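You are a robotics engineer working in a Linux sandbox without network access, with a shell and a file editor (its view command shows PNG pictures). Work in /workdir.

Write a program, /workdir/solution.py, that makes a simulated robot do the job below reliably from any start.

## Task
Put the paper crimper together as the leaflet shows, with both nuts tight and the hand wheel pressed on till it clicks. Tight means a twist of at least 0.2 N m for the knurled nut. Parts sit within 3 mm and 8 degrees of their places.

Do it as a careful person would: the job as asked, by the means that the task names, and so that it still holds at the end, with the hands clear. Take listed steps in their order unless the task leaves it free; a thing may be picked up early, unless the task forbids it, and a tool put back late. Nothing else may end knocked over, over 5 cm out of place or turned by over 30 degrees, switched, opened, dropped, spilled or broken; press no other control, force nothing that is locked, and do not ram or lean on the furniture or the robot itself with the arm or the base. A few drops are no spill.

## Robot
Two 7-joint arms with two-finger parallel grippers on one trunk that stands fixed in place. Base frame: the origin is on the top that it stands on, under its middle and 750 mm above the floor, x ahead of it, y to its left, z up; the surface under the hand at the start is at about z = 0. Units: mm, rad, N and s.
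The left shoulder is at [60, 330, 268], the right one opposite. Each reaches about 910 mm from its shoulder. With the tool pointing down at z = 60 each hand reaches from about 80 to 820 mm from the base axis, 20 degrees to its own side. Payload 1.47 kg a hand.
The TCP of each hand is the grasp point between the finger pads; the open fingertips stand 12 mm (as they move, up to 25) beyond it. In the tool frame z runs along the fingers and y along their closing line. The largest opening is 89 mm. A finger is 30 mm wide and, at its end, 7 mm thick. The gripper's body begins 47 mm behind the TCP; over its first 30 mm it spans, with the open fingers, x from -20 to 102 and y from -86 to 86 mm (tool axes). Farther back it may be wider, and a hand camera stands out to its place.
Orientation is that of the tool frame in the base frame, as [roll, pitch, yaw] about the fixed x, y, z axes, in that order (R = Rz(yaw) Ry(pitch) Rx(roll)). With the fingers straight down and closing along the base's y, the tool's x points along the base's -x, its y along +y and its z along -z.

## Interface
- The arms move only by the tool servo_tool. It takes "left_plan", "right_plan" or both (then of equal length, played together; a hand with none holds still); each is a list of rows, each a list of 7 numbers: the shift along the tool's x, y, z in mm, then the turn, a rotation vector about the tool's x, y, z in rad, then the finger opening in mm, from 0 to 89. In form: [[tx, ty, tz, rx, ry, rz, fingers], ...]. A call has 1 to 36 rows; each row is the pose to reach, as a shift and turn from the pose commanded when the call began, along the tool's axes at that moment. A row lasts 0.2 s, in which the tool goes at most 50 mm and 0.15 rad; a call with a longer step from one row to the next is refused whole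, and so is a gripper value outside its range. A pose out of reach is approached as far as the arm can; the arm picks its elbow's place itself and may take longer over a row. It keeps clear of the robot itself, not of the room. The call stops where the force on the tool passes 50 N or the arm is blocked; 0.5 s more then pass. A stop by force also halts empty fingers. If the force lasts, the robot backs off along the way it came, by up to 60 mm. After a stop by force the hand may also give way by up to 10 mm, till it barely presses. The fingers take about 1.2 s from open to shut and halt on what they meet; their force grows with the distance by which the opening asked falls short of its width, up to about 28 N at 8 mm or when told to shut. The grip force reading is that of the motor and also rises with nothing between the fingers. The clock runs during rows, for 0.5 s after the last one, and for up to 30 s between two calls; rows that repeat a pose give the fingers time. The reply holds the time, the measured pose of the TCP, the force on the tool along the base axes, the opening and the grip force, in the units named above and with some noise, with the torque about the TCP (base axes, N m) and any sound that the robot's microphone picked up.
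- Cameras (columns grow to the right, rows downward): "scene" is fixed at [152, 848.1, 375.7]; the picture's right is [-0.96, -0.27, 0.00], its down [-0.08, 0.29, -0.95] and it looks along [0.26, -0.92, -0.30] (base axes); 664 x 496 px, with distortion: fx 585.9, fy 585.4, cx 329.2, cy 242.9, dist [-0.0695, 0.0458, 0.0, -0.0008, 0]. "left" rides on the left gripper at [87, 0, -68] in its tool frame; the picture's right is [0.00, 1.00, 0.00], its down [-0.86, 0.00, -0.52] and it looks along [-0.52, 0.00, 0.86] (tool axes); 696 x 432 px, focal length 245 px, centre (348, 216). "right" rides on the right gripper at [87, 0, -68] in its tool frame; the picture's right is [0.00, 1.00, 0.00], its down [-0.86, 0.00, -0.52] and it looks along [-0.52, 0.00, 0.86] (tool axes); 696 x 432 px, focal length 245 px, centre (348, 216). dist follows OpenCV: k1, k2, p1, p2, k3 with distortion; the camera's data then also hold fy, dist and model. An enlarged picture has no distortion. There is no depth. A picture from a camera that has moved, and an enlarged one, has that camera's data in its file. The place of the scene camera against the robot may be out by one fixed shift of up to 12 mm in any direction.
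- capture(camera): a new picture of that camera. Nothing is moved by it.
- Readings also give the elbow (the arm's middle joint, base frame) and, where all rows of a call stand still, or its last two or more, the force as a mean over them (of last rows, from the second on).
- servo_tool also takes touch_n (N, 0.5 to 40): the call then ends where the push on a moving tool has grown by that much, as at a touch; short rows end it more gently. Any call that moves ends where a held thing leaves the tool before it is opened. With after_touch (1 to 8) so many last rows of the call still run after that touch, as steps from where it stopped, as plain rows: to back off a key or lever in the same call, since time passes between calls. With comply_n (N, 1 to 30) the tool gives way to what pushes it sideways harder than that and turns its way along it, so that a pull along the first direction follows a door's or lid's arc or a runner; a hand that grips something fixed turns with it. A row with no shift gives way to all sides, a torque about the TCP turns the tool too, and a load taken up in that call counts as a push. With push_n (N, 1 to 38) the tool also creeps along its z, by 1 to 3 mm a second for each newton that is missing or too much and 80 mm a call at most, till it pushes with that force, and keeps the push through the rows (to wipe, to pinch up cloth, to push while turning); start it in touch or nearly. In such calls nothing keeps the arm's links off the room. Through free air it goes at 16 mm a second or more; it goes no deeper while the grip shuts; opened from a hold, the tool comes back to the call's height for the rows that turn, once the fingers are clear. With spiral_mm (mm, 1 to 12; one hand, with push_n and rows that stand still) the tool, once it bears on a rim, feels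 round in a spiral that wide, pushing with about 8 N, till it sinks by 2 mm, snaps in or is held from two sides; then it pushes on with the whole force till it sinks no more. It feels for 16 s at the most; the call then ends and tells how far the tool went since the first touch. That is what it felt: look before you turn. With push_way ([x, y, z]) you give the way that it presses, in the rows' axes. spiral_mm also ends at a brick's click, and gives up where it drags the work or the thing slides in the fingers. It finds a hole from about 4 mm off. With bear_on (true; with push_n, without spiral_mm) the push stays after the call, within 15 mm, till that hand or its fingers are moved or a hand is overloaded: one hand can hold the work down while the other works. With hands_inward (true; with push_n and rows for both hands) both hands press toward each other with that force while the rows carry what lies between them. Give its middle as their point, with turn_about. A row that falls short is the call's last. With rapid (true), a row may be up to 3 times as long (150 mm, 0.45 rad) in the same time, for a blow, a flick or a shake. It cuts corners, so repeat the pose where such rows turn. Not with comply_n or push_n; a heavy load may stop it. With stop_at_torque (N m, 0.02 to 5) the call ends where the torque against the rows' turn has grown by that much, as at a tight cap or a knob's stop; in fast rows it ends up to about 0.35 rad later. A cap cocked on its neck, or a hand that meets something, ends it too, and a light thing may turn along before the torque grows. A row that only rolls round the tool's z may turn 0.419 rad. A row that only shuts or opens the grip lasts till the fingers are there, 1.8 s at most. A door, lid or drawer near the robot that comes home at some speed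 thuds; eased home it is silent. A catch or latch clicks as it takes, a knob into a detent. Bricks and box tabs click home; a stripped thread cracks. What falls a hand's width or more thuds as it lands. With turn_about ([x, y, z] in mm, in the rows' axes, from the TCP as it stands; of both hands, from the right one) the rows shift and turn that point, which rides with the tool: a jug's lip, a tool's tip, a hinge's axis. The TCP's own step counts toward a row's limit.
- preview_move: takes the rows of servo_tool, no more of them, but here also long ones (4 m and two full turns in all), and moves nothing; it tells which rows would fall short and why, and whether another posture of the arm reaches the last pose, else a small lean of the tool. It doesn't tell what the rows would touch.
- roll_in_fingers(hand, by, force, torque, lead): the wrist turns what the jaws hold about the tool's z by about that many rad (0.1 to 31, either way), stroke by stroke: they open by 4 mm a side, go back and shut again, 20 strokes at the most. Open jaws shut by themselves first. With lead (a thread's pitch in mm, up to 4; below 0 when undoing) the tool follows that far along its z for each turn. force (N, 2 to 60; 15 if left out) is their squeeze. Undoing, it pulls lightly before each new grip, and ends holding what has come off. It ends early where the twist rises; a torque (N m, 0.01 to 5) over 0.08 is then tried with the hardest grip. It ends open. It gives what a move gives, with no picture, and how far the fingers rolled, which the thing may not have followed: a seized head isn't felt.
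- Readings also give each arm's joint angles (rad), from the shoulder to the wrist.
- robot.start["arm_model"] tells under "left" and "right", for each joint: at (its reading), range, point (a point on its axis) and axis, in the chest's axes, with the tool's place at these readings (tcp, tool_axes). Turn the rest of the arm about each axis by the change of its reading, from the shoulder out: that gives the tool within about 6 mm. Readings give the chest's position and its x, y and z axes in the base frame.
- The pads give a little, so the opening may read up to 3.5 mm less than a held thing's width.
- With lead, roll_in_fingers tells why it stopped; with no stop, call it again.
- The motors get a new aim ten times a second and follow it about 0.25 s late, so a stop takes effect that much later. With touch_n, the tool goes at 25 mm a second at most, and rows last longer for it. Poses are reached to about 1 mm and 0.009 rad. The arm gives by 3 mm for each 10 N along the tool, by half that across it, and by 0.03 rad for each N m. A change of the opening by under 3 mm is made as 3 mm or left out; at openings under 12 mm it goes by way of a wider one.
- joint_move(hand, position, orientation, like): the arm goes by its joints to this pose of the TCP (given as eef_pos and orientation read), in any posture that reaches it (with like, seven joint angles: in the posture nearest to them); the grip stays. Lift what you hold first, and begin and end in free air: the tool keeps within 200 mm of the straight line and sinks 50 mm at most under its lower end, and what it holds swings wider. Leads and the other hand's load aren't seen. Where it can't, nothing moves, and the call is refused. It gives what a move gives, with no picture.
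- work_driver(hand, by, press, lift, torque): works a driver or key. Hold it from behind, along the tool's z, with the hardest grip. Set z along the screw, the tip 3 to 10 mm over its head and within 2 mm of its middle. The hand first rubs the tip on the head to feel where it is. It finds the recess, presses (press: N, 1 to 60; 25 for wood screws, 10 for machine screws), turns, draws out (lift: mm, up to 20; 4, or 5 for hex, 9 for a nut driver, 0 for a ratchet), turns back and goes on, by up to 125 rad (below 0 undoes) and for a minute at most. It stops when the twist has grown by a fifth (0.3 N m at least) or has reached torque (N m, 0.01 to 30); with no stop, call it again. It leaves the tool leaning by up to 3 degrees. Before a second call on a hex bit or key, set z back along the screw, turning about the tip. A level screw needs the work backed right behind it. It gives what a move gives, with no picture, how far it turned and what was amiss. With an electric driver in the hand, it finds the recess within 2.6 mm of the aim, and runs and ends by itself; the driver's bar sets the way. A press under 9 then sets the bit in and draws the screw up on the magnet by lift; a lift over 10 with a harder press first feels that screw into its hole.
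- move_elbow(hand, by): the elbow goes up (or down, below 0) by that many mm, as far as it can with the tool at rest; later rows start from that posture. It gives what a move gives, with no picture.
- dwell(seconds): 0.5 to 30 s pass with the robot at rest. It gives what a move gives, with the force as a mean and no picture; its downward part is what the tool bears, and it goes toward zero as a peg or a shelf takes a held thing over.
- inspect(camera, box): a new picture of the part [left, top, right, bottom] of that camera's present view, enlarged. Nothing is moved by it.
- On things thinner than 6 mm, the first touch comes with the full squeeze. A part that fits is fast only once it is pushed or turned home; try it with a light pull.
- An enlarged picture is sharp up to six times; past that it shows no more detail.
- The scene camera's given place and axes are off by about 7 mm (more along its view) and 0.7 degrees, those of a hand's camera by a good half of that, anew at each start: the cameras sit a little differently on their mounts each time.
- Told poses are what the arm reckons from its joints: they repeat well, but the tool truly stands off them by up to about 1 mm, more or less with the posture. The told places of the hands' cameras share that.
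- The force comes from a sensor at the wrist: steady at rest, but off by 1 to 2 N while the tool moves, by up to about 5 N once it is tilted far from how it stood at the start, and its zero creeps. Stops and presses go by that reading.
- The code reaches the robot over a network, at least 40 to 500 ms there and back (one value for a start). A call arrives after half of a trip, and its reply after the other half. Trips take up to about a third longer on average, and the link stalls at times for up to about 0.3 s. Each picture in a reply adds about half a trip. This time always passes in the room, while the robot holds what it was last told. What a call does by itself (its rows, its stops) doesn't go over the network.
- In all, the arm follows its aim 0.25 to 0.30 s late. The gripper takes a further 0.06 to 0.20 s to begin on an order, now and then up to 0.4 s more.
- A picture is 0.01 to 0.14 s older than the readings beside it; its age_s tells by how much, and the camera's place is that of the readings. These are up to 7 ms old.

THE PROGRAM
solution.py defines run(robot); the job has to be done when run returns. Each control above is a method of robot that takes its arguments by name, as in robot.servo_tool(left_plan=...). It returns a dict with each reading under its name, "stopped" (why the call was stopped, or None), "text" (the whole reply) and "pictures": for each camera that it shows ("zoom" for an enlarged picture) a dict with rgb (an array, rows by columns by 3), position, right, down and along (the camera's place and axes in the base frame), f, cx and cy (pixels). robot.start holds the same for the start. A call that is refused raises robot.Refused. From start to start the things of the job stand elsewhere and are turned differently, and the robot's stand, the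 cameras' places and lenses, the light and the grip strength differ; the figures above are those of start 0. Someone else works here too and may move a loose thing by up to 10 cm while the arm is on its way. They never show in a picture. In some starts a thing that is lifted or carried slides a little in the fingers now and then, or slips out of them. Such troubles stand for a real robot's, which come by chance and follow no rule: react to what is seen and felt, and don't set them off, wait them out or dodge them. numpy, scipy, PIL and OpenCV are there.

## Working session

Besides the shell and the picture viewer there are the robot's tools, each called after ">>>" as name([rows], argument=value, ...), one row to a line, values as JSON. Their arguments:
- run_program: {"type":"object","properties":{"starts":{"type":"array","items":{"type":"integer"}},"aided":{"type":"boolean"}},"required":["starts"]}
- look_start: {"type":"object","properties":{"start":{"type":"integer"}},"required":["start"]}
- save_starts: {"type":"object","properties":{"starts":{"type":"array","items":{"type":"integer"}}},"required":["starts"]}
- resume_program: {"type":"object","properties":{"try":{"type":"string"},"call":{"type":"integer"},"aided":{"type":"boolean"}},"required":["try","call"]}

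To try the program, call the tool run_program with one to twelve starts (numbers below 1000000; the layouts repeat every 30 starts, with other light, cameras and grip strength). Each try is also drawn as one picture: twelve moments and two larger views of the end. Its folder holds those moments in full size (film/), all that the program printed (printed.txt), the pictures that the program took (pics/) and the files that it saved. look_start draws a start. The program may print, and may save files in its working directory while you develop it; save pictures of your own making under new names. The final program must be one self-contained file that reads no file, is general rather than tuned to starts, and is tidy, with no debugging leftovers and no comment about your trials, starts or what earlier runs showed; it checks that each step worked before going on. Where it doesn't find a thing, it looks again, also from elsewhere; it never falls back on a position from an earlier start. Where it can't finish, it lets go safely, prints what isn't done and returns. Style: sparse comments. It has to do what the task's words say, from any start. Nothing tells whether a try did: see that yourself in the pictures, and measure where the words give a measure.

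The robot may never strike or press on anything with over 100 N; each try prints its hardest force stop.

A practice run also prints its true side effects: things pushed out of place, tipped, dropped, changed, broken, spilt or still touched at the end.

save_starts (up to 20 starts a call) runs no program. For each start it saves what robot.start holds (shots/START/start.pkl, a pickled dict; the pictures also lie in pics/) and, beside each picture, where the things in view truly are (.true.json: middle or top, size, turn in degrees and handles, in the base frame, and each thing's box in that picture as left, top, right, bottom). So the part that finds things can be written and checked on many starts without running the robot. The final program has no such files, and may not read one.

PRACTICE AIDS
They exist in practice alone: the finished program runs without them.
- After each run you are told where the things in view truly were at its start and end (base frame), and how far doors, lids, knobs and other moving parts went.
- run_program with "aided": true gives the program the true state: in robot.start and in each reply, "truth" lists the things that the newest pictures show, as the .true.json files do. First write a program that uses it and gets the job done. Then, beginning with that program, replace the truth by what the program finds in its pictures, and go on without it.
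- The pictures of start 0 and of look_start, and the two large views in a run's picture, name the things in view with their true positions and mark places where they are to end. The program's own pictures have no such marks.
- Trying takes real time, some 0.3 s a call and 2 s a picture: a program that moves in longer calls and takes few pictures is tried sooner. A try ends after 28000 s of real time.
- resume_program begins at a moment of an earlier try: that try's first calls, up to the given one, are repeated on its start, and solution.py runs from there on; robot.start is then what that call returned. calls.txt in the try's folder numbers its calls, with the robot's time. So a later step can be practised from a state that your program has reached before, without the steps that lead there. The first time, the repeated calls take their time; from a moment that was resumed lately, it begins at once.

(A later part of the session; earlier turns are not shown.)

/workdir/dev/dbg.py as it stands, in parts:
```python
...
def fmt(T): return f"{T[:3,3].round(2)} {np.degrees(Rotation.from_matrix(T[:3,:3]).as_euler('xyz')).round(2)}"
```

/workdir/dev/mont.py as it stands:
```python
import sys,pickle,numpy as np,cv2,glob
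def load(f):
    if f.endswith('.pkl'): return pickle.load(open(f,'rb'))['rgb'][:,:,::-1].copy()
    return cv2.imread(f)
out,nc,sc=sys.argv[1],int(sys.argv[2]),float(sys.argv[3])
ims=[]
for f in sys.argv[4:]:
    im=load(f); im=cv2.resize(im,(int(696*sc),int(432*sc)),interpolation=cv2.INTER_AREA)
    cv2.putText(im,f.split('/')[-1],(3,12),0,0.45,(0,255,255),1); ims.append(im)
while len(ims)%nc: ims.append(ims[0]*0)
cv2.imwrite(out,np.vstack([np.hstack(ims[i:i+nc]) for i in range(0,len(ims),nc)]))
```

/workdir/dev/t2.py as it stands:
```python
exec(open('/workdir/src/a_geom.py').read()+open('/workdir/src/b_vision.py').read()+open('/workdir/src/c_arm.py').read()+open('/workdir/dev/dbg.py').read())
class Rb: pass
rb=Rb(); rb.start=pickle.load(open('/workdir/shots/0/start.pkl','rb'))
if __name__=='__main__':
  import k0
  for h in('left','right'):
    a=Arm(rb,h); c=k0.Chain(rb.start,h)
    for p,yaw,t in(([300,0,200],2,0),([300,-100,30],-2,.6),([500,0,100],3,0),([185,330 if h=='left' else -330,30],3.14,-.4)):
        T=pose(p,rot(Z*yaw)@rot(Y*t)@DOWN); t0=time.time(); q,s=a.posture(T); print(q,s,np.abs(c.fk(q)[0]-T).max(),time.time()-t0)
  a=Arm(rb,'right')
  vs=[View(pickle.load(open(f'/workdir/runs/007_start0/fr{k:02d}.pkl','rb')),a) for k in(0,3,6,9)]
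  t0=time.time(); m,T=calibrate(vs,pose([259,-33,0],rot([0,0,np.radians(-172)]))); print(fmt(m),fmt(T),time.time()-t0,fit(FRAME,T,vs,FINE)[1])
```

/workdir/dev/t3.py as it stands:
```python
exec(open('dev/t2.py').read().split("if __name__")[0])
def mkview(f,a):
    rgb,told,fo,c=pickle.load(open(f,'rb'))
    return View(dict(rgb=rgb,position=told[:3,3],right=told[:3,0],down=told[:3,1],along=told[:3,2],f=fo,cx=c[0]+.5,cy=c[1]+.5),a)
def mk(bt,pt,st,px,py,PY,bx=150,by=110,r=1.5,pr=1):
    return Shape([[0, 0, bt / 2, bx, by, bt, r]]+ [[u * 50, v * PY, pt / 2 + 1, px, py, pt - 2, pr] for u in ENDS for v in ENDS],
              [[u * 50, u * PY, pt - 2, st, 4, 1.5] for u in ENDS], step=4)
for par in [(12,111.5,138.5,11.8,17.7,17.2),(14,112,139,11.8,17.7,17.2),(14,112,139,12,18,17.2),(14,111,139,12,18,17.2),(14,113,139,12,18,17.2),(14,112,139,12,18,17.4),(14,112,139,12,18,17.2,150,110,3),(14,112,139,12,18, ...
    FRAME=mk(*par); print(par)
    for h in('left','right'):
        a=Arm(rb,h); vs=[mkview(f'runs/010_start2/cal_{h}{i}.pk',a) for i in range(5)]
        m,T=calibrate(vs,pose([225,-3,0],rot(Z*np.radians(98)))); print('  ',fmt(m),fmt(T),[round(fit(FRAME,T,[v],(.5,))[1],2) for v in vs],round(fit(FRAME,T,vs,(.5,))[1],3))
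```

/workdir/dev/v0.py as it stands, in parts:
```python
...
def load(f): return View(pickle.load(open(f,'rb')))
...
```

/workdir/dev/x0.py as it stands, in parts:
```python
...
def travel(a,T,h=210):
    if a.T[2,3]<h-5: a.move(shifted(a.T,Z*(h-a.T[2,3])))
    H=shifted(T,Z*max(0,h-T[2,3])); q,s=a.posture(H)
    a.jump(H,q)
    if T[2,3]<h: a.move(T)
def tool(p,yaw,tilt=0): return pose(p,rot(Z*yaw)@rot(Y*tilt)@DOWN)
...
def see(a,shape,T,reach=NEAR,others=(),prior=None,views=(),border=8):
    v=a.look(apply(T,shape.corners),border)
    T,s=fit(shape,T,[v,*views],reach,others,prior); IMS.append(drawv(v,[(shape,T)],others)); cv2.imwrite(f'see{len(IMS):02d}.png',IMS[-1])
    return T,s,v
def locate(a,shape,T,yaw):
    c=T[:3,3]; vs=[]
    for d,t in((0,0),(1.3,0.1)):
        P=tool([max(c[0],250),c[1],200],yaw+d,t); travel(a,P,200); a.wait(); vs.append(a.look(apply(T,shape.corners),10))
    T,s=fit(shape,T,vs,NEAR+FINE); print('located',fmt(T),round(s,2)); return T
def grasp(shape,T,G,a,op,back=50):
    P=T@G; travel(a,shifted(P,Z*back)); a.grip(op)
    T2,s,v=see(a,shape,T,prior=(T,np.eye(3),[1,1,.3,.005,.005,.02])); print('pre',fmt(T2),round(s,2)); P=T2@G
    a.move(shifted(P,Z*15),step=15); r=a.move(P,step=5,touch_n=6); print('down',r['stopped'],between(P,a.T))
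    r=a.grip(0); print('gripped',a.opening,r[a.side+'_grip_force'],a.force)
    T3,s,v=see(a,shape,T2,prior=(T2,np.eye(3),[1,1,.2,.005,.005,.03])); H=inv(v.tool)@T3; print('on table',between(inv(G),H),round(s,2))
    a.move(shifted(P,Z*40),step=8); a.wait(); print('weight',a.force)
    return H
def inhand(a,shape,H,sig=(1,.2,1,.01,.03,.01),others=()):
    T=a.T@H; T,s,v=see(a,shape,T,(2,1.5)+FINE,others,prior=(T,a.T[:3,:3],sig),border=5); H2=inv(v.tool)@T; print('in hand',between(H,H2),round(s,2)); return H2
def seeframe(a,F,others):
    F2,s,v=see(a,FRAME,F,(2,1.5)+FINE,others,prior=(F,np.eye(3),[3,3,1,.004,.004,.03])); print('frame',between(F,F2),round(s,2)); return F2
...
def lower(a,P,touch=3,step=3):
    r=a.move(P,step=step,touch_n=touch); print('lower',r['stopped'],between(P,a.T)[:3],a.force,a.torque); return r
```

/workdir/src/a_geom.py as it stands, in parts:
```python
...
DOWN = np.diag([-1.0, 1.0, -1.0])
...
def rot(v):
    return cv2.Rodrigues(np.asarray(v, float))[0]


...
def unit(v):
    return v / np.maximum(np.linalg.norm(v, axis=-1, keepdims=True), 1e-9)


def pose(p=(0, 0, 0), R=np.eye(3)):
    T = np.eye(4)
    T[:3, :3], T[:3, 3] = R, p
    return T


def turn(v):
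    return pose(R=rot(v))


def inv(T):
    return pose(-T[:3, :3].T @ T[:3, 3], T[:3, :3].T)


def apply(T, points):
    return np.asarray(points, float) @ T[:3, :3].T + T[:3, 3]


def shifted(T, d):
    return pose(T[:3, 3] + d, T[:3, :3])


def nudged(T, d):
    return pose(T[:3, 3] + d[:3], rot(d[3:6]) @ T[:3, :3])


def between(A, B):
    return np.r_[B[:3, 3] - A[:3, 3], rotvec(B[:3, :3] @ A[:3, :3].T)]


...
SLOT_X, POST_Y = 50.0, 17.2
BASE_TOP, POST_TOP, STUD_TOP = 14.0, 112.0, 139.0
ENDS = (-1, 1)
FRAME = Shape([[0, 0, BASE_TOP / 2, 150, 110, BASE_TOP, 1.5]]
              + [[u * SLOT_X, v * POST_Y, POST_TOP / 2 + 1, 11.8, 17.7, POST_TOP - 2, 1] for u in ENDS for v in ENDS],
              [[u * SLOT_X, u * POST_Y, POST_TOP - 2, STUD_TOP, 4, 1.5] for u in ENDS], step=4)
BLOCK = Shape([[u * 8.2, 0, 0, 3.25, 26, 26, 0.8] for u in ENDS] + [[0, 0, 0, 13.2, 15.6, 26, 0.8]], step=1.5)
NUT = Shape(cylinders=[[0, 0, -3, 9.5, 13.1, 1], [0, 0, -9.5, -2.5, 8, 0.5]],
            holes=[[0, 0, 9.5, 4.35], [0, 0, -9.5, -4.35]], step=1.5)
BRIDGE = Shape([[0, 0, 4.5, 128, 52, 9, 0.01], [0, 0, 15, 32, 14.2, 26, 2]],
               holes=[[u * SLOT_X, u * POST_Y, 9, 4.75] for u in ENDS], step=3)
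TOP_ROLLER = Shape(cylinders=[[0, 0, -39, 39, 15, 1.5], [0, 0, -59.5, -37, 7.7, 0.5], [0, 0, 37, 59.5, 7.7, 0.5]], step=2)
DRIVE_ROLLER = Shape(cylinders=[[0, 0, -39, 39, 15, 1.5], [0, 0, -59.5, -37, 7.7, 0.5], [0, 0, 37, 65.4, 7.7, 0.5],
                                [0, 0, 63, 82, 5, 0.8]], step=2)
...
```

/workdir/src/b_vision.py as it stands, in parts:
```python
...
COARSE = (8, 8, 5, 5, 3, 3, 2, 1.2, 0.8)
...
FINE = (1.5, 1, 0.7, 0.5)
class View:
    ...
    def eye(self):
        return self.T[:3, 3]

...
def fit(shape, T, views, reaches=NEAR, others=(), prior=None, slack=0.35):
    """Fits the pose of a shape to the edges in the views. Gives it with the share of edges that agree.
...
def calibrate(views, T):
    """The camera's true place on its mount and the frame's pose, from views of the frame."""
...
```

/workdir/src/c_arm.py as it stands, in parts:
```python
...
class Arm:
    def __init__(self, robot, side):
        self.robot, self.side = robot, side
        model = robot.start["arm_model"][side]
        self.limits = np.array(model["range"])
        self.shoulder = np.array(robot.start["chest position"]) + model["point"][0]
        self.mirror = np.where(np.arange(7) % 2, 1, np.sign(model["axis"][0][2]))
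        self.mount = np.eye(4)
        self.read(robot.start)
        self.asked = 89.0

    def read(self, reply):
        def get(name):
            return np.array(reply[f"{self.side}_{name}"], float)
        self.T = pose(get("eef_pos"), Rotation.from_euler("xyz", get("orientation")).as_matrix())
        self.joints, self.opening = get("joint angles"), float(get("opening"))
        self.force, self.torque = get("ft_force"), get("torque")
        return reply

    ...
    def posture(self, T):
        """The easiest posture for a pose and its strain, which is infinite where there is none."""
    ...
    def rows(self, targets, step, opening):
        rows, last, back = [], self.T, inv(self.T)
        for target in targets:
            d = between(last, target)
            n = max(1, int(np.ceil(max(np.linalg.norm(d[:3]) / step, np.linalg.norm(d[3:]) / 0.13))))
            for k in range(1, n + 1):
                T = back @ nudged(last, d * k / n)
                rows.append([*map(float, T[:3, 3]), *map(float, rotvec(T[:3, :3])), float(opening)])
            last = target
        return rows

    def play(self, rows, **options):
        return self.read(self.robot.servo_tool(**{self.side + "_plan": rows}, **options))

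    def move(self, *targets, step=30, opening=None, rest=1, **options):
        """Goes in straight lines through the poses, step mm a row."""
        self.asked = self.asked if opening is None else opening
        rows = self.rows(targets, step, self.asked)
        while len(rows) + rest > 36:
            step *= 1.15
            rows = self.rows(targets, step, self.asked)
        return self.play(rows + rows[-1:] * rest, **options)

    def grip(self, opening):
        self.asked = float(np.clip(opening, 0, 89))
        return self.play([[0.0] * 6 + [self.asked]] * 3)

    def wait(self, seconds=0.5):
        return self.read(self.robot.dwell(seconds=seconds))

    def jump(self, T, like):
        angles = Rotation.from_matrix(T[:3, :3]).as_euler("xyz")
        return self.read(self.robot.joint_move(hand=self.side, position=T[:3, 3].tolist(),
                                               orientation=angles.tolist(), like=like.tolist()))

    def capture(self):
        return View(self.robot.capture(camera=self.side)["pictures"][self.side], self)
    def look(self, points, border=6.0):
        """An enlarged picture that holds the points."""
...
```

View /workdir/pics/m1.png

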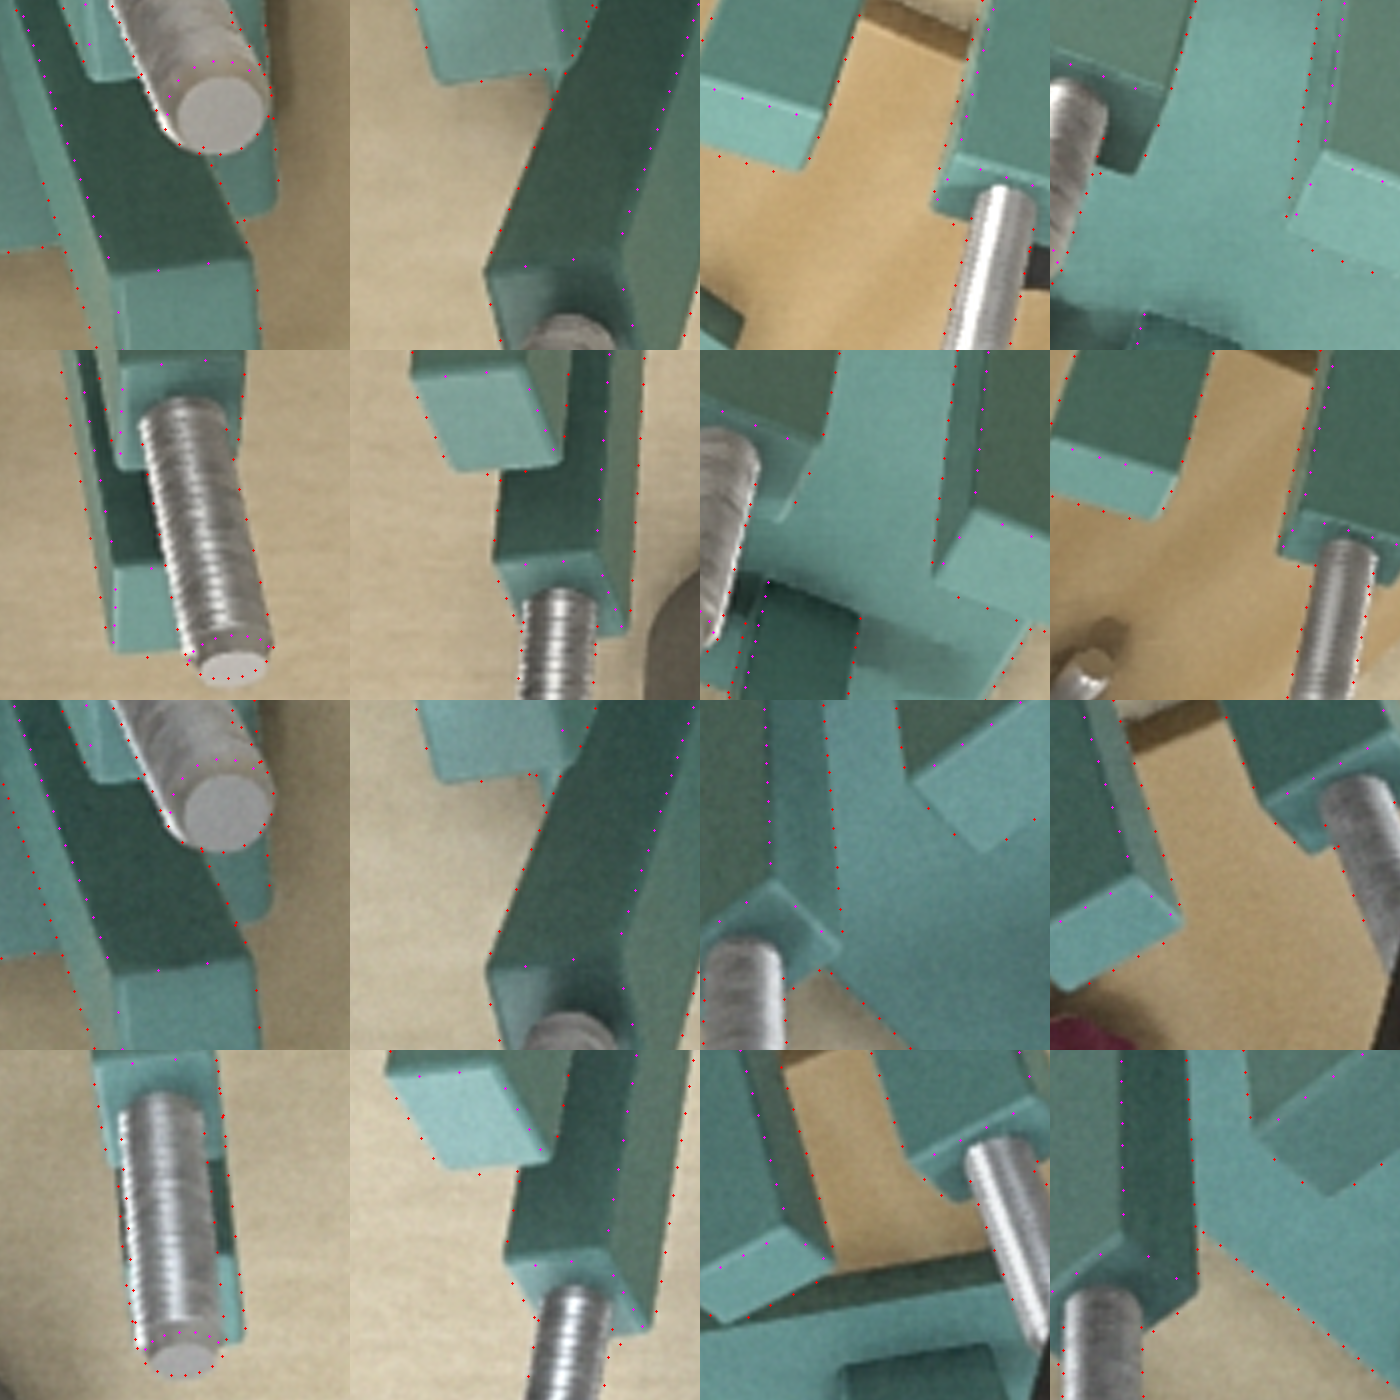

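```bash
cd /workdir; sed -i 's/BASE_TOP, POST_TOP, STUD_TOP = 14.0, 112.0, 139.0/BASE_TOP, POST_TOP, STUD_TOP = 12.5, 111.3, 139.0/' src/a_geom.py
python - <<'E'
s=open('src/c_arm.py').read()
s=s.replace("""        self.read(robot.start)
        self.asked = 89.0
""","""        self.read(robot.start)
        self.aim, self.asked = self.T, 89.0
""")
s=s.replace("rows, last, back = [], self.T, inv(self.T)","rows, last, back = [], self.aim, inv(self.aim)")
s=s.replace("""        return self.read(self.robot.servo_tool(**{self.side + "_plan": rows}, **options))
""","""        return self.read(self.robot.servo_tool(**{self.side + "_plan": rows}, **options))

    def note_aim(self, aim):
        \"\"\"Rows count from the commanded pose, which the arm meets only to half a step.\"\"\"
        give = 0.6 + 0.3 * np.linalg.norm(self.force), 0.005 + 0.03 * np.linalg.norm(self.torque)
        bound = np.repeat(give, 3)
        self.aim = nudged(self.T, np.clip(between(self.T, aim), -bound, bound))
""")
s=s.replace("""        return self.play(rows + rows[-1:] * rest, **options)
""","""        start, reply = self.aim, self.play(rows + rows[-1:] * rest, **options)
        if not reply["stopped"]:
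            self.note_aim(targets[-1])
        elif "row's line" in reply["stopped"]:
            d = between(start, targets[-1])
            self.note_aim(nudged(start, d * (between(start, self.T)[:3] @ d[:3]) / max(d[:3] @ d[:3], 1e-6)))
        else:
            self.aim = self.T
        return reply
""")
s=s.replace("""        return self.read(self.robot.joint_move(hand=self.side, position=T[:3, 3].tolist(),
                                               orientation=angles.tolist(), like=like.tolist()))
""","""        self.read(self.robot.joint_move(hand=self.side, position=T[:3, 3].tolist(),
                                        orientation=angles.tolist(), like=like.tolist()))
        self.note_aim(T)
""")
open('src/c_arm.py','w').write(s)
E
cat > dev/t5.py <<'E'
exec(open('dev/t3.py').read().split("for par in")[0])
for h in('left','right'):
    a=Arm(rb,h); vs=[mkview(f'runs/010_start2/cal_{h}{i}.pk',a) for i in range(1,5)]
    m,T=calibrate(vs,pose([225,-3,0],rot(Z*np.radians(98)))); print(h,between(np.eye(4),m).round(4).tolist(),between(np.eye(4),T).round(4).tolist(),fit(FRAME,T,vs,(.5,))[1])
a=Arm(rb,'left')
for c in([184,304,23],[274,313,23]):
  for yaw in(0,np.pi):
    for tx in(0,-.2,-.4,.2,.4):
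        print(c,yaw,tx,[round(a.posture(pose(c,rot(Y*tx)@rot(Z*(yaw+np.pi/2))@rot(Y*ty)@DOWN@pose([0,0,-18])[:3,:3]))[1],2) for ty in(-.4,0,.4)])
E
python dev/t5.py
```

```text
left [-0.3543, 0.405, -2.289, -0.0028, 0.0094, 0.0018] [225.7851, -3.4958, -0.6146, 0.0021, 0.0004, 1.7201] 0.6426806737625848
right [2.6602, -0.5459, -2.6299, 0.0036, -0.0025, 0.0038] [224.7905, -2.7529, 0.5237, 0.0022, 0.0003, 1.7134] 0.6561068375554515
[184, 304, 23] 0 0 [np.float64(inf), np.float64(inf), np.float64(inf)]
[184, 304, 23] 0 -0.2 [np.float64(inf), np.float64(inf), np.float64(inf)]
[184, 304, 23] 0 -0.4 [np.float64(inf), np.float64(inf), np.float64(inf)]
[184, 304, 23] 0 0.2 [np.float64(1.18), np.float64(inf), np.float64(2.31)]
[184, 304, 23] 0 0.4 [np.float64(0.6), np.float64(0.97), np.float64(0.9)]
[184, 304, 23] 3.141592653589793 0 [np.float64(inf), np.float64(inf), np.float64(inf)]
[184, 304, 23] 3.141592653589793 -0.2 [np.float64(inf), np.float64(inf), np.float64(inf)]
[184, 304, 23] 3.141592653589793 -0.4 [np.float64(inf), np.float64(inf), np.float64(inf)]
[184, 304, 23] 3.141592653589793 0.2 [np.float64(2.63), np.float64(inf), np.float64(1.19)]
[184, 304, 23] 3.141592653589793 0.4 [np.float64(0.91), np.float64(0.96), np.float64(0.58)]
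[274, 313, 23] 0 0 [np.float64(0.74), np.float64(1.19), np.float64(0.91)]
[274, 313, 23] 0 -0.2 [np.float64(1.23), np.float64(inf), np.float64(1.45)]
[274, 313, 23] 0 -0.4 [np.float64(inf), np.float64(inf), np.float64(inf)]
[274, 313, 23] 0 0.2 [np.float64(0.17), np.float64(0.45), np.float64(0.32)]
[274, 313, 23] 0 0.4 [np.float64(0.01), np.float64(0.0), np.float64(0.0)]
[274, 313, 23] 3.141592653589793 0 [np.float64(0.92), np.float64(1.18), np.float64(0.72)]
[274, 313, 23] 3.141592653589793 -0.2 [np.float64(1.63), np.float64(inf), np.float64(1.28)]
[274, 313, 23] 3.141592653589793 -0.4 [np.float64(inf), np.float64(inf), np.float64(inf)]
[274, 313, 23] 3.141592653589793 0.2 [np.float64(0.34), np.float64(0.46), np.float64(0.17)]
[274, 313, 23] 3.141592653589793 0.4 [np.float64(0.01), np.float64(0.01), np.float64(0.0)]
```

```bash
cd /workdir; python dev/mont.py pics/m1.png 3 0.66 runs/008_start2/dr{0,2,3}.pkl runs/008_start2/tr{0,2,3}.pkl runs/008_start2/hw{0,2,3}.pkl
```

```text
(no output)
```

View /workdir/pics/m1.png

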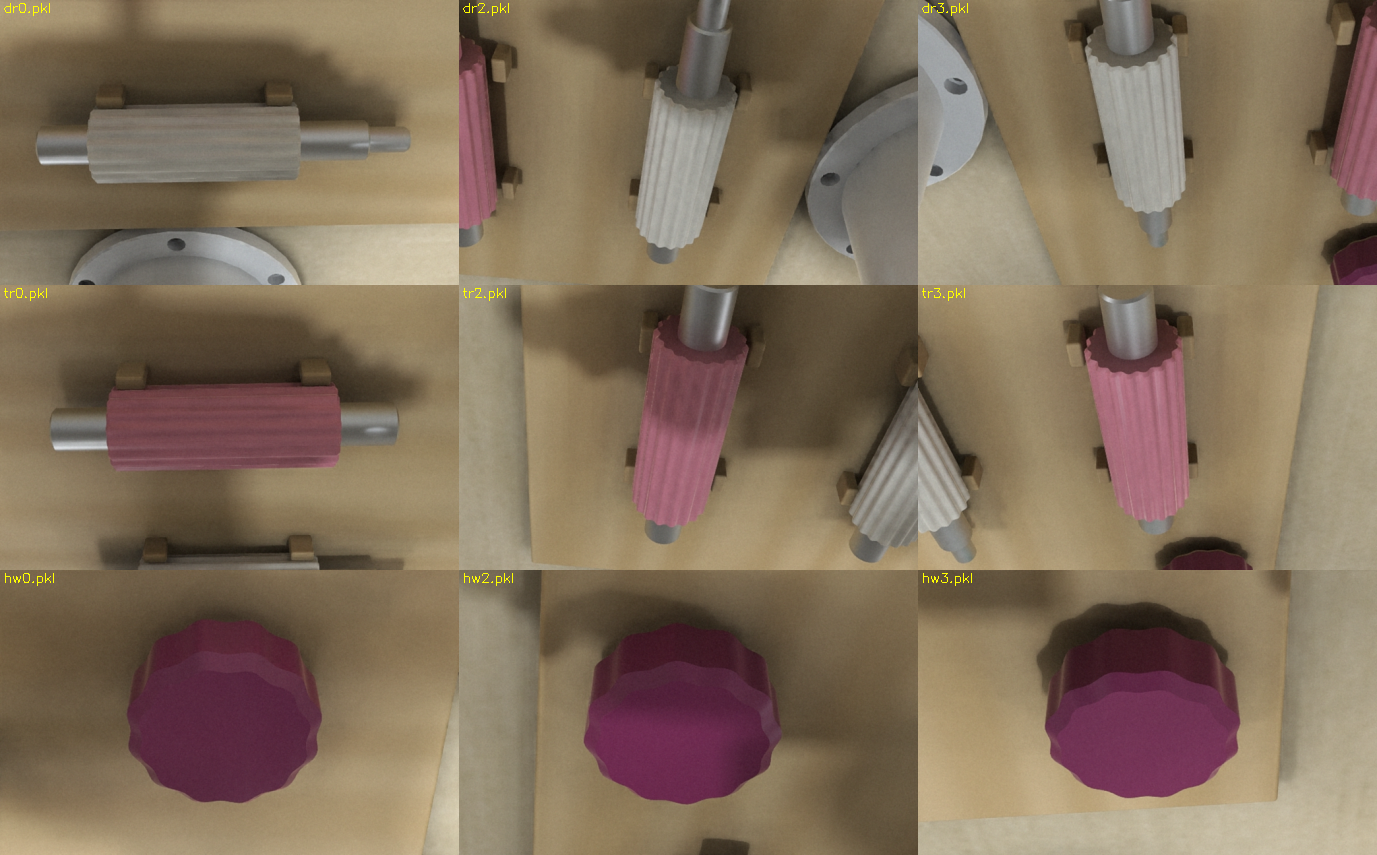

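```bash
cd /workdir; cat >> dev/x0.py <<'E'
def setup(robot,start=2):
    if 'arm_model' not in robot.start:
        s=pickle.load(open(f'/workdir/shots/{start}/start.pkl','rb')); s.update(robot.dwell(seconds=.5)); robot.start=s
    L,R=Arm(robot,'left'),Arm(robot,'right')
    L.asked,R.asked=[o if g<10 else 0 for o,g in((L.opening,robot.start['left_grip_force']),(R.opening,robot.start['right_grip_force']))]
    L.mount=nudged(np.eye(4),np.array([-0.3543, 0.405, -2.289, -0.0028, 0.0094, 0.0018])); R.mount=nudged(np.eye(4),np.array([2.2, -0.5459, -2.6299, 0.0036, -0.001, 0.001]))
    return L,R,pose([225.3,-3.1,0],rot(Z*1.717))
def insert(a,shape,H,F,seat,top,end,touch=8,others=()):
    def at(z): return F@pose([0,0,z])@seat@inv(H)
    travel(a,at(top+45)); 
    H=inhand(a,shape,H,others=[(FRAME,F)])
    a.move(at(top+4),step=10)
    F=seeframe(a,F,[(shape,a.T@H),*others]); a.move(at(top+4)); print('res',between(a.T,at(top+4)))
    lower(a,at(top-8),touch,2); lower(a,at((top+end)/2),touch,5); lower(a,at(end-3),5,5)
    print('ended',fmt(inv(F)@a.T@H))
    return F,H
E
cat > dev/e1.py <<'E'
def run(robot):
    L,R,F=setup(robot)
    travel(R,tool([250,-450,300],3.14-.5))
    for shape,c,lean,z in((DRIVE_ROLLER,[184,315,23.5],.4,47.5),(TOP_ROLLER,[274,313,23.5],.3,77)):
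        T=pose(c,rot(X*np.pi/2))
        vs=[]
        for p,yaw in(([300,250,210],-2.0),([300,380,210],2.0)):
            travel(L,tool(p,yaw,0),200); L.grip(60); vs.append(L.look(apply(T,shape.corners),10))
        T,s=fit(shape,T,vs,COARSE+FINE); print('located',fmt(T),s)
        ax=T[:3,2]; up=unit(Z-ax*ax[2]); T=pose(T[:3,3],np.c_[np.cross(up,ax),up,ax]); T=T@turn(Z*0)
        best=None
        for sg in(1,-1):
          for flip in (0,np.pi):
            G=turn(Z*sg*lean)@pose(R=np.c_[Z,-X,-Y])@turn(Z*flip)@pose([0,0,-16]); st=L.posture(T@G)[1]
            if best is None or st<best[0]: best=st,G,sg
        _,G,sg=best; print(best[0],sg)
        P=T@G; travel(L,P@pose([0,0,-70]),150); L.grip(48)
        T2,s,v=see(L,shape,T,prior=(T,np.eye(3),[1,1,.3,.005,.005,.02])); print('pre',fmt(T2),s)
        P=shifted(P,T2[:3,3]-T[:3,3]); L.move(P@pose([0,0,-25]),step=15); r=L.move(P,step=5,touch_n=6); print(r['stopped'])
        r=L.grip(0); print('gripped',L.opening,L.force)
        H=inv(L.T)@T2; L.move(shifted(P,Z*60)+0,step=8); L.wait(); print('weight',L.force,L.torque)
        H=inhand(L,shape,H,(2,.3,2,.01,.03,.01))
        ax=H[:3,2]; up=unit(-Z+ax*ax[2]); H=pose(H[:3,3],np.c_[np.cross(up,ax),up,ax]); print('H',fmt(H))
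        opts=[pose(R=rot(Z*a)@np.c_[Y,Z,X]) for a in((0,) if shape is DRIVE_ROLLER else (0,np.pi))]
        st=[L.posture(F@pose([0,0,130])@o@inv(H))[1] for o in opts]; print(st)
        F,H=insert(L,shape,H,F,opts[int(np.argmin(st))],POST_TOP+8,z)
        r=L.grip(40); L.move(shifted(L.aim,Z*110))
        T,s,v=see(L,shape,F@pose([0,0,z])@opts[int(np.argmin(st))],others=[(FRAME,F)]); print('placed',fmt(inv(F)@T),s)
    L.look(apply(F,FRAME.corners))
E
sh dev/mk
```

```text
(no output)
```

>>> resume_program(try="runs/010_start2", call=175)

```text
start 2: the program ran to its end; ended at 315 s after 61 calls; force stops 0; side effects: none; picture: runs/012_start2/film.png
truly, at the start (base frame, mm): crimper frame middle [225.0, -3.0, 70.0], turned 98.0 degrees; bearing block middle [335.0, -212.0, 22.0], turned 141.0 degrees; pressure block middle [292.0, -144.0, 22.0], turned -64.0 degrees; bearing block middle [358.0, -419.0, 22.0], turned 160.0 degrees; pressure block middle [285.0, -375.0, 22.0], turned -149.0 degrees; drive roller middle [184.0, 304.0, 23.0], turned 179.0 degrees; top roller middle [274.0, 313.0, 23.0], turned 179.0 degrees; bridge plate middle [189.0, -227.0, 23.0], turned 160.0 degrees; knurled nut middle [186.0, -371.0, 19.0], turned -8.0 degrees; knurled nut middle [189.0, -420.0, 19.0], turned 166.0 degrees; hand wheel middle [293.0, 190.0, 22.0], turned -19.0 degrees; glue nozzle middle [480.0, -345.0, 169.0], turned to 120.0 degrees (shut 0.0, open 120.0); glue bottle collar middle [480.0, -345.0, 150.0], turned -128.0 degrees; wide three-petal cone middle [432.0, 96.0, 18.0], its own corners [[397.0, 130.0, 16.0], [405.0, 57.0, 9.0], [423.0, 57.0, 30.0], [458.0, 102.0, 3.0]], 49% lying open; leaflet middle [668.0, 180.0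, 133.0], turned -90.0 degrees; narrow three-petal cone middle [429.0, 14.0, 27.0], its own corners [[403.0, 43.0, 2.0], [417.0, -24.0, 2.0], [454.0, -14.0, 2.0], [460.0, 41.0, 1.0]], 67% lying open
truly, at the end (base frame, mm): crimper frame middle [225.0, -3.0, 70.0], turned 98.0 degrees; bearing block middle [233.0, -53.0, 27.0], turned 98.0 degrees; pressure block middle [292.0, -144.0, 22.0], turned -64.0 degrees; pressure block middle [285.0, -375.0, 22.0], turned -149.0 degrees; drive roller middle [224.0, 7.0, 48.0], turned -172.0 degrees; top roller middle [225.0, -4.0, 76.0], turned -172.0 degrees; bridge plate middle [189.0, -227.0, 23.0], turned 160.0 degrees; knurled nut middle [186.0, -371.0, 19.0], turned -8.0 degrees; knurled nut middle [189.0, -420.0, 19.0], turned 166.0 degrees; hand wheel middle [294.0, 190.0, 22.0], turned -19.0 degrees; thirty second key middle [207.0, -559.0, 99.0], slid to -0.0 (shut 0.0, open 2.0); sixty second key middle [207.0, -589.0, 99.0], slid to -0.0 (shut 0.0, open 2.0); nail lamp middle [248.0, -564.0, 50.0], turned -90.0 degrees; narrow three-petal cone middle [429.0, 14.0, 27.0], its own corners [[403.0, 43.0, 2.0], [417.0, -24.0, 2.0], [454.0, -14.0, 2.0], [460.0, 41.0, 1.0]], 67% lying open; glue nozzle middle [480.0, -345.0, 169.0], turned to 120.0 degrees (shut 0.0, open 120.0); wide three-petal cone middle [432.0, 96.0, 18.0], its own corners [[397.0, 130.0, 16.0], [405.0, 57.0, 9.0], [423.0, 57.0, 30.0], [458.0, 102.0, 3.0]], 49% lying open
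truly, parts that move: glue nozzle turns from 0 (shut) to 120 (open) degrees: 120 at the start, 120 to 120 on the way, 120 at the end; thirty second key slides from 0 (shut) to 2 (open) mm: -0 at the start, -0 to -0 on the way, -0 at the end; sixty second key slides from 0 (shut) to 2 (open) mm: -0 at the start, -0 to -0 on the way, -0 at the end
located [185.23 314.37  22.81] [90.09 17.09 -1.28] 0.6833082424568264
0.8413709226425811 -1
pre [185.35 314.01  22.85] [90.07  0.01 -1.13] 0.6557035269237875
stopped in row 7 (left hand): the force on the tool changed by as much as was asked; the commanded pose now lies on the row's line, as far along as the tool got
gripped 28.8 [-4.2 -0.6  2.5]
weight [-0.3 -0.2 -1.1] [ 0.02 -0.04  0.01]
in hand [-1.42  0.39 -0.45  0.    0.01 -0.  ] 0.54
H [-1.64  0.05 18.05] [-90.55  -0.   -90.2 ]
[np.float64(0.046362912519095335)]
in hand [ 0.23 -0.41 -0.26  0.    0.01  0.01] 0.62
frame [ 0.41 -0.5  -0.64  0.    0.    0.  ] 0.64
res [ 0.35  0.22  0.02 -0.    0.    0.  ]
lower None [ 0.05 -0.03 -0.32] [-1.2 -0.5 -1.1] [ 0.03 -0.01  0.04]
lower None [-0.04 -0.35 -0.12] [-0.1 -0.3 -1.1] [ 0.05 -0.02  0.01]
lower stopped in row 9 (left hand): the force on the tool changed by as much as was asked; the commanded pose now lies on the row's line, as far along as the tool got [0.07 0.01 4.48] [-0.5  0.  -1. ] [ 0.02 -0.02  0.02]
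ended [ 0.   -0.04 48.98] [90.01 -0.09 89.84]
placed [-1.07 -0.54 48.11] [89.68 -1.98 90.  ] 0.7901683542099462
located [276.09 312.33  22.81] [89.84  0.32 -1.23] 0.7307298016610162
0.006000899533292065 -1
pre [275.95 312.6   22.87] [89.88 -0.   -1.1 ] 0.6483649636523705
None
gripped 28.4 [-1.3 -0.8  1.6]
weight [-0.3 -0.5 -1. ] [ 0.07 -0.04 -0.01]
in hand [ 0.73 -0.81 -0.58 -0.    0.01  0.  ] 0.53
H [ 1.02 -0.14 16.02] [-89.64   0.    89.75]
[np.float64(0.006520984016401637), np.float64(0.04764965786759247)]
in hand [-0.28  0.41  0.01 -0.    0.   -0.01] 0.6
frame [ 0.59 -0.13  0.16 -0.   -0.    0.  ] 0.6
res [ 0.63 -0.34  0.15  0.   -0.    0.  ]
lower None [-0.43 -0.17  0.65] [-2.5 -0.4  0. ] [0.12 0.06 0.16]
lower None [-0.64 -0.28  0.5 ] [-3.3 -0.7  0.1] [0.08 0.01 0.2 ]
lower stopped in row 6 (left hand): the force on the tool changed by as much as was asked; the commanded pose now lies on the row's line, as far along as the tool got [-0.64 -0.3   3.45] [-0.5  0.2  0.1] [-0.01 -0.02  0.06]
ended [-0.26  0.72 77.45] [90.2  -0.16 90.3 ]
placed [-1.93  0.62 76.83] [89.96 -3.32 89.94] 0.8415544223269571
```

```bash
cd /workdir; cp dev/e1.py dev/e1_rollers.py; cat > dev/e1.py <<'E'
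def run(robot):
    L,R,F=setup(robot)
    travel(L,tool([250,450,300],3.14+.5))
    for k,(c,yaw) in enumerate((([292,-144,22],-64),([285,-375,22],-149))):
        T=locate(R,BLOCK,pose(c,rot(Z*np.radians(yaw))),2.5)
        G0=tool([0,0,0],np.pi/2,0)@pose([0,0,-24])
        G=min([G0,turn(Z*np.pi)@G0],key=lambda G:R.posture(T@G)[1])
        H=grasp(BLOCK,T,G,R,36); H=inhand(R,BLOCK,H)
        opts=[pose([ENDS[k]*SLOT_X,0,0],rot(Z*a)) for a in(0,np.pi)]
        o=min(opts,key=lambda o:R.posture(F@pose([0,0,130])@o@inv(H))[1])
        F,H=insert(R,BLOCK,H,F,o,POST_TOP+13,97)
        R.grip(28); R.move(shifted(R.aim,Z*70))
        T,s,v=see(R,BLOCK,F@pose([0,0,97])@o,others=[(FRAME,F)]); print('placed',fmt(inv(F)@T),s)
    T=locate(R,BRIDGE,pose([189,-227,9],rot(Z*np.radians(160))),2.5)
    Gs=[turn(Z*a)@tool([0,0,12],0,t)@pose([0,0,-25+15*abs(t)]) for a in(0,np.pi) for t in(0,.2,-.2)]
    print([R.posture(T@G)[1] for G in Gs]); G=min(Gs,key=lambda G:R.posture(T@G)[1])
    H=grasp(BRIDGE,T,G,R,36); H=inhand(R,BRIDGE,H)
    o=min([turn(Z*a) for a in(0,np.pi)],key=lambda o:R.posture(F@pose([0,0,130])@o@inv(H))[1])
    F,H=insert(R,BRIDGE,H,F,o,STUD_TOP,POST_TOP)
    R.grip(28); R.move(shifted(R.aim,Z*70))
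    T,s,v=see(R,BRIDGE,F@pose([0,0,POST_TOP])@o,others=[(FRAME,F)]); print('placed',fmt(inv(F)@T),s)
E
sh dev/mk
```

```text
(no output)
```

>>> resume_program(try="runs/012_start2", call=236)

```text
start 2: the program ran to its end; ended at 436 s after 94 calls; force stops 0; side effects: none; picture: runs/013_start2/film.png
truly, at the start (base frame, mm): crimper frame middle [225.0, -3.0, 70.0], turned 98.0 degrees; bearing block middle [335.0, -212.0, 22.0], turned 141.0 degrees; pressure block middle [292.0, -144.0, 22.0], turned -64.0 degrees; bearing block middle [358.0, -419.0, 22.0], turned 160.0 degrees; pressure block middle [285.0, -375.0, 22.0], turned -149.0 degrees; drive roller middle [184.0, 304.0, 23.0], turned 179.0 degrees; top roller middle [274.0, 313.0, 23.0], turned 179.0 degrees; bridge plate middle [189.0, -227.0, 23.0], turned 160.0 degrees; knurled nut middle [186.0, -371.0, 19.0], turned -8.0 degrees; knurled nut middle [189.0, -420.0, 19.0], turned 166.0 degrees; hand wheel middle [293.0, 190.0, 22.0], turned -19.0 degrees; glue nozzle middle [480.0, -345.0, 169.0], turned to 120.0 degrees (shut 0.0, open 120.0); glue bottle collar middle [480.0, -345.0, 150.0], turned -128.0 degrees; wide three-petal cone middle [432.0, 96.0, 18.0], its own corners [[397.0, 130.0, 16.0], [405.0, 57.0, 9.0], [423.0, 57.0, 30.0], [458.0, 102.0, 3.0]], 49% lying open; leaflet middle [668.0, 180.0, 133.0], turned -90.0 degrees; narrow three-petal cone middle [429.0, 14.0, 27.0], its own corners [[403.0, 43.0, 2.0], [417.0, -24.0, 2.0], [454.0, -14.0, 2.0], [460.0, 41.0, 1.0]], 67% lying open
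truly, at the end (base frame, mm): crimper frame middle [225.0, -3.0, 70.0], turned 98.0 degrees; bearing block middle [233.0, -53.0, 27.0], turned 98.0 degrees; pressure block middle [233.0, -53.0, 97.0], turned -81.0 degrees; bearing block middle [218.0, 47.0, 27.0], turned -81.0 degrees; pressure block middle [218.0, 47.0, 97.0], turned -82.0 degrees; drive roller middle [224.0, 7.0, 48.0], turned -172.0 degrees; top roller middle [226.0, -3.0, 76.0], turned -172.0 degrees; bridge plate middle [224.0, -3.0, 125.0], turned -81.0 degrees; knurled nut middle [186.0, -371.0, 19.0], turned -8.0 degrees; knurled nut middle [189.0, -420.0, 19.0], turned 166.0 degrees; hand wheel middle [294.0, 190.0, 22.0], turned -19.0 degrees; paper calyx middle [239.0, 501.0, 17.0], its own corners [[217.0, 522.0, 0.0], [212.0, 487.0, 0.0], [244.0, 472.0, 0.0], [252.0, 528.0, 0.0]], 100% lying open; narrow three-petal cone middle [429.0, 14.0, 27.0], its own corners [[403.0, 43.0, 2.0], [417.0, -24.0, 2.0], [454.0, -14.0, 2.0], [460.0, 41.0, 1.0]], 67% lying open; wide three-petal cone middle [432.0, 96.0, 18.0], its own corners [[397.0, 130.0, 16.0], [405.0, 57.0, 9.0], [423.0, 57.0, 30.0], [458.0, 102.0, 3.0]], 49% lying open; large paper leaf middle [257.0, 585.0, 3.0], its own corners [[234.0, 592.0, 9.0], [244.0, 552.0, 3.0], [279.0, 576.0, 8.0], [265.0, 627.0, 1.0]], 100% lying open; medium paper leaf middle [205.0, 600.0, 2.0], its own corners [[197.0, 637.0, 1.0], [185.0, 591.0, 8.0], [218.0, 572.0, 3.0], [226.0, 607.0, 8.0]], 100% lying open
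truly, parts that move: glue nozzle turns from 0 (shut) to 120 (open) degrees: 120 at the start, 120 to 120 on the way, 120 at the end; thirty second key slides from 0 (shut) to 2 (open) mm: -0 at the start, -0 to -0 on the way, -0 at the end
 [ 0.33 -0.14  0.02] [0.5 0.3 0.5] [-0.05  0.09 -0.01]
lower None [ 0.23 -0.24 -0.43] [0.1 0.1 0. ] [-0.03  0.03 -0.01]
lower stopped in row 4 (right hand): the force on the tool changed by as much as was asked; the commanded pose now lies on the row's line, as far along as the tool got [ 0.14 -0.06  7.02] [0. 0. 0.] [-0.05  0.05  0.  ]
ended [-50.04  -0.07 101.02] [  -0.13    0.07 -179.97]
placed [-50.74   0.05  95.69] [   1.17    0.11 -179.53] 0.8711753472840049
located [ 284.59 -375.42   21.95] [  -0.      0.28 -148.83] 0.78
pre [ 285.4  -375.42   22.01] [  -0.03    0.21 -148.72] 0.81
down None [-0.03 -0.23  0.29  0.   -0.    0.  ]
gripped 19.6 27.9 [0.4 0.4 0.2]
on table [-0.09  0.14  0.04  0.   -0.   -0.  ] 0.82
weight [ 0.4  0.3 -0.5]
in hand [ 0.36  0.03 -0.36 -0.    0.01 -0.  ] 0.87
in hand [ 0.04 -0.05 -0.06  0.    0.    0.  ] 0.84
frame [-0.09 -0.02 -0.05  0.   -0.    0.  ] 0.6
res [ 0.55 -0.45 -0.09  0.    0.   -0.  ]
lower None [-0.17 -0.47  0.19] [0.9 0.2 0.1] [0.   0.11 0.01]
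lower None [ 0.01 -0.08  0.14] [0.7 0.3 0.3] [-0.04  0.07 -0.01]
lower stopped in row 5 (right hand): the force on the tool changed by as much as was asked; the commanded pose now lies on the row's line, as far along as the tool got [0.28 0.79 1.99] [0.6 0.  0.9] [-0.04  0.1   0.  ]
ended [50.65 -0.46 95.99] [   0.16   -0.25 -179.8 ]
placed [50.31 -0.44 95.36] [ -1.4    0.04 179.83] 0.8008436616568816
located [ 188.8  -227.07    9.27] [ -0.08  -0.1  159.69] 0.79
[np.float64(inf), np.float64(inf), np.float64(1.7036327239337132), np.float64(inf), np.float64(1.6411216098088106), np.float64(inf)]
pre [ 189.05 -226.74    9.52] [ -0.07   0.05 159.75] 0.87
down None [-0.12  0.18  7.81 -0.    0.    0.  ]
gripped 14.0 27.6 [0.5 0.  0.3]
on table [-1.84  0.18  7.36 -0.   -0.    0.  ] 0.86
weight [ 0.4 -0.1 -4.7]
in hand [ 0.1   0.13 -0.19  0.    0.   -0.  ] 0.85
in hand [-0.53 -0.11  1.43 -0.   -0.04  0.01] 0.41
frame [-0.16  0.11  0.04 -0.   -0.    0.  ] 0.85
res [-0.11  0.36  0.41  0.   -0.    0.  ]
lower None [ 0.18  0.12 -0.01] [ 0.7  0.1 -4.8] [-0.01  0.11 -0.02]
lower None [ 0.37 -0.29 -0.26] [ 0.3  0.7 -4.1] [-0.07  0.07 -0.01]
lower stopped in row 4 (right hand): the force on the tool changed by as much as was asked; the commanded pose now lies on the row's line, as far along as the tool got [ 0.03 -0.42 10.69] [ 0.7  0.3 -4.4] [-0.01  0.09 -0.03]
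ended [ -0.52   0.14 119.01] [ -0.16  -0.15 179.84]
placed [ -0.29   0.39 111.17] [  -0.31   -0.04 -179.69] 0.7787230515583088
```

```bash
cd /workdir; head -3 runs/012_start2/calls.txt; tail -3 runs/012_start2/calls.txt
```

```text
1 3.4 s joint_move
2 6.1 s joint_move
3 7.1 s dwell
234 314.7 s servo_tool
235 314.8 s inspect
236 315.0 s inspect
```

```bash
cd /workdir; cp dev/e1.py dev/e1_bridge.py; cat > dev/e1.py <<'E'
def brief(r,side='right'):
    return ' | '.join(l for l in r['text'].split('\n') if not l.startswith(('left' if side=='right' else 'right','chest')) and 'joint' not in l and 'elbow' not in l)
def run(robot):
    L,R,F=setup(robot)
    for k,c in enumerate(([186,-371,18.5],[189,-420,18.5])):
        T=locate(R,NUT,pose(c),2.5); T=pose(T[:3,3])
        out=np.arctan2(c[1]+330,c[0]-60)
        G=tool([0,0,4],out+np.pi,-.45)@pose([0,0,-24]); print(R.posture(T@G)[1])
        travel(R,T@G@pose([0,0,-60]),150); R.grip(40); lower(R,T@G,6,8); R.grip(0); print('gripped',R.opening)
        H=inv(R.T)@T; R.move(shifted(R.aim,[25,0,50])); H=inhand(R,NUT,H)
        S=pose([300,-300+60*k,18.5]); R.move(shifted(S@G,Z*30)); lower(R,S@G,5,5); R.grip(40); R.move(shifted(R.aim,Z*60))
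    S=pose([300,-300,18.5])
    G=tool([0,0,-2],np.pi,0)@pose([0,0,-24.8])
    H=grasp(NUT,S,G,R,42); H=inhand(R,NUT,H); H=pose(H[:3,3],inv(G)[:3,:3])
    def at(z): return pose(apply(F,[50,POST_Y,z]),rot(Z*2.5))@inv(H)
    travel(R,at(175)); H2=inhand(R,NUT,H); H[:3,3]=H2[:3,3]
    F=seeframe(R,F,[(NUT,R.T@H),(BRIDGE,F@pose([0,0,POST_TOP]))])
    R.move(at(152),step=10); R.look(apply(F,[[50,POST_Y,120],[50,POST_Y,165]]),15)
    for z in(149,148,147,146,145,144,143,142):
        r=R.move(at(z),rest=2); print(z,fmt(inv(F)@R.T@H),R.force,R.torque,r['stopped'])
        if R.force[2]>7: break
    R.look(apply(F,[[50,POST_Y,120],[50,POST_Y,165]]),15)
    for i in range(3):
        r=R.read(robot.roll_in_fingers(hand='right',by=31,force=15,lead=1.25,torque=.35)); R.aim=R.T; print(brief(r)); print(fmt(inv(F)@R.T@H))
        R.look(apply(F,[[50,POST_Y,120],[50,POST_Y,165]]),15)
E
sh dev/mk; tail -1 runs/013_start2/calls.txt
```

```text
330 436.1 s inspect
```

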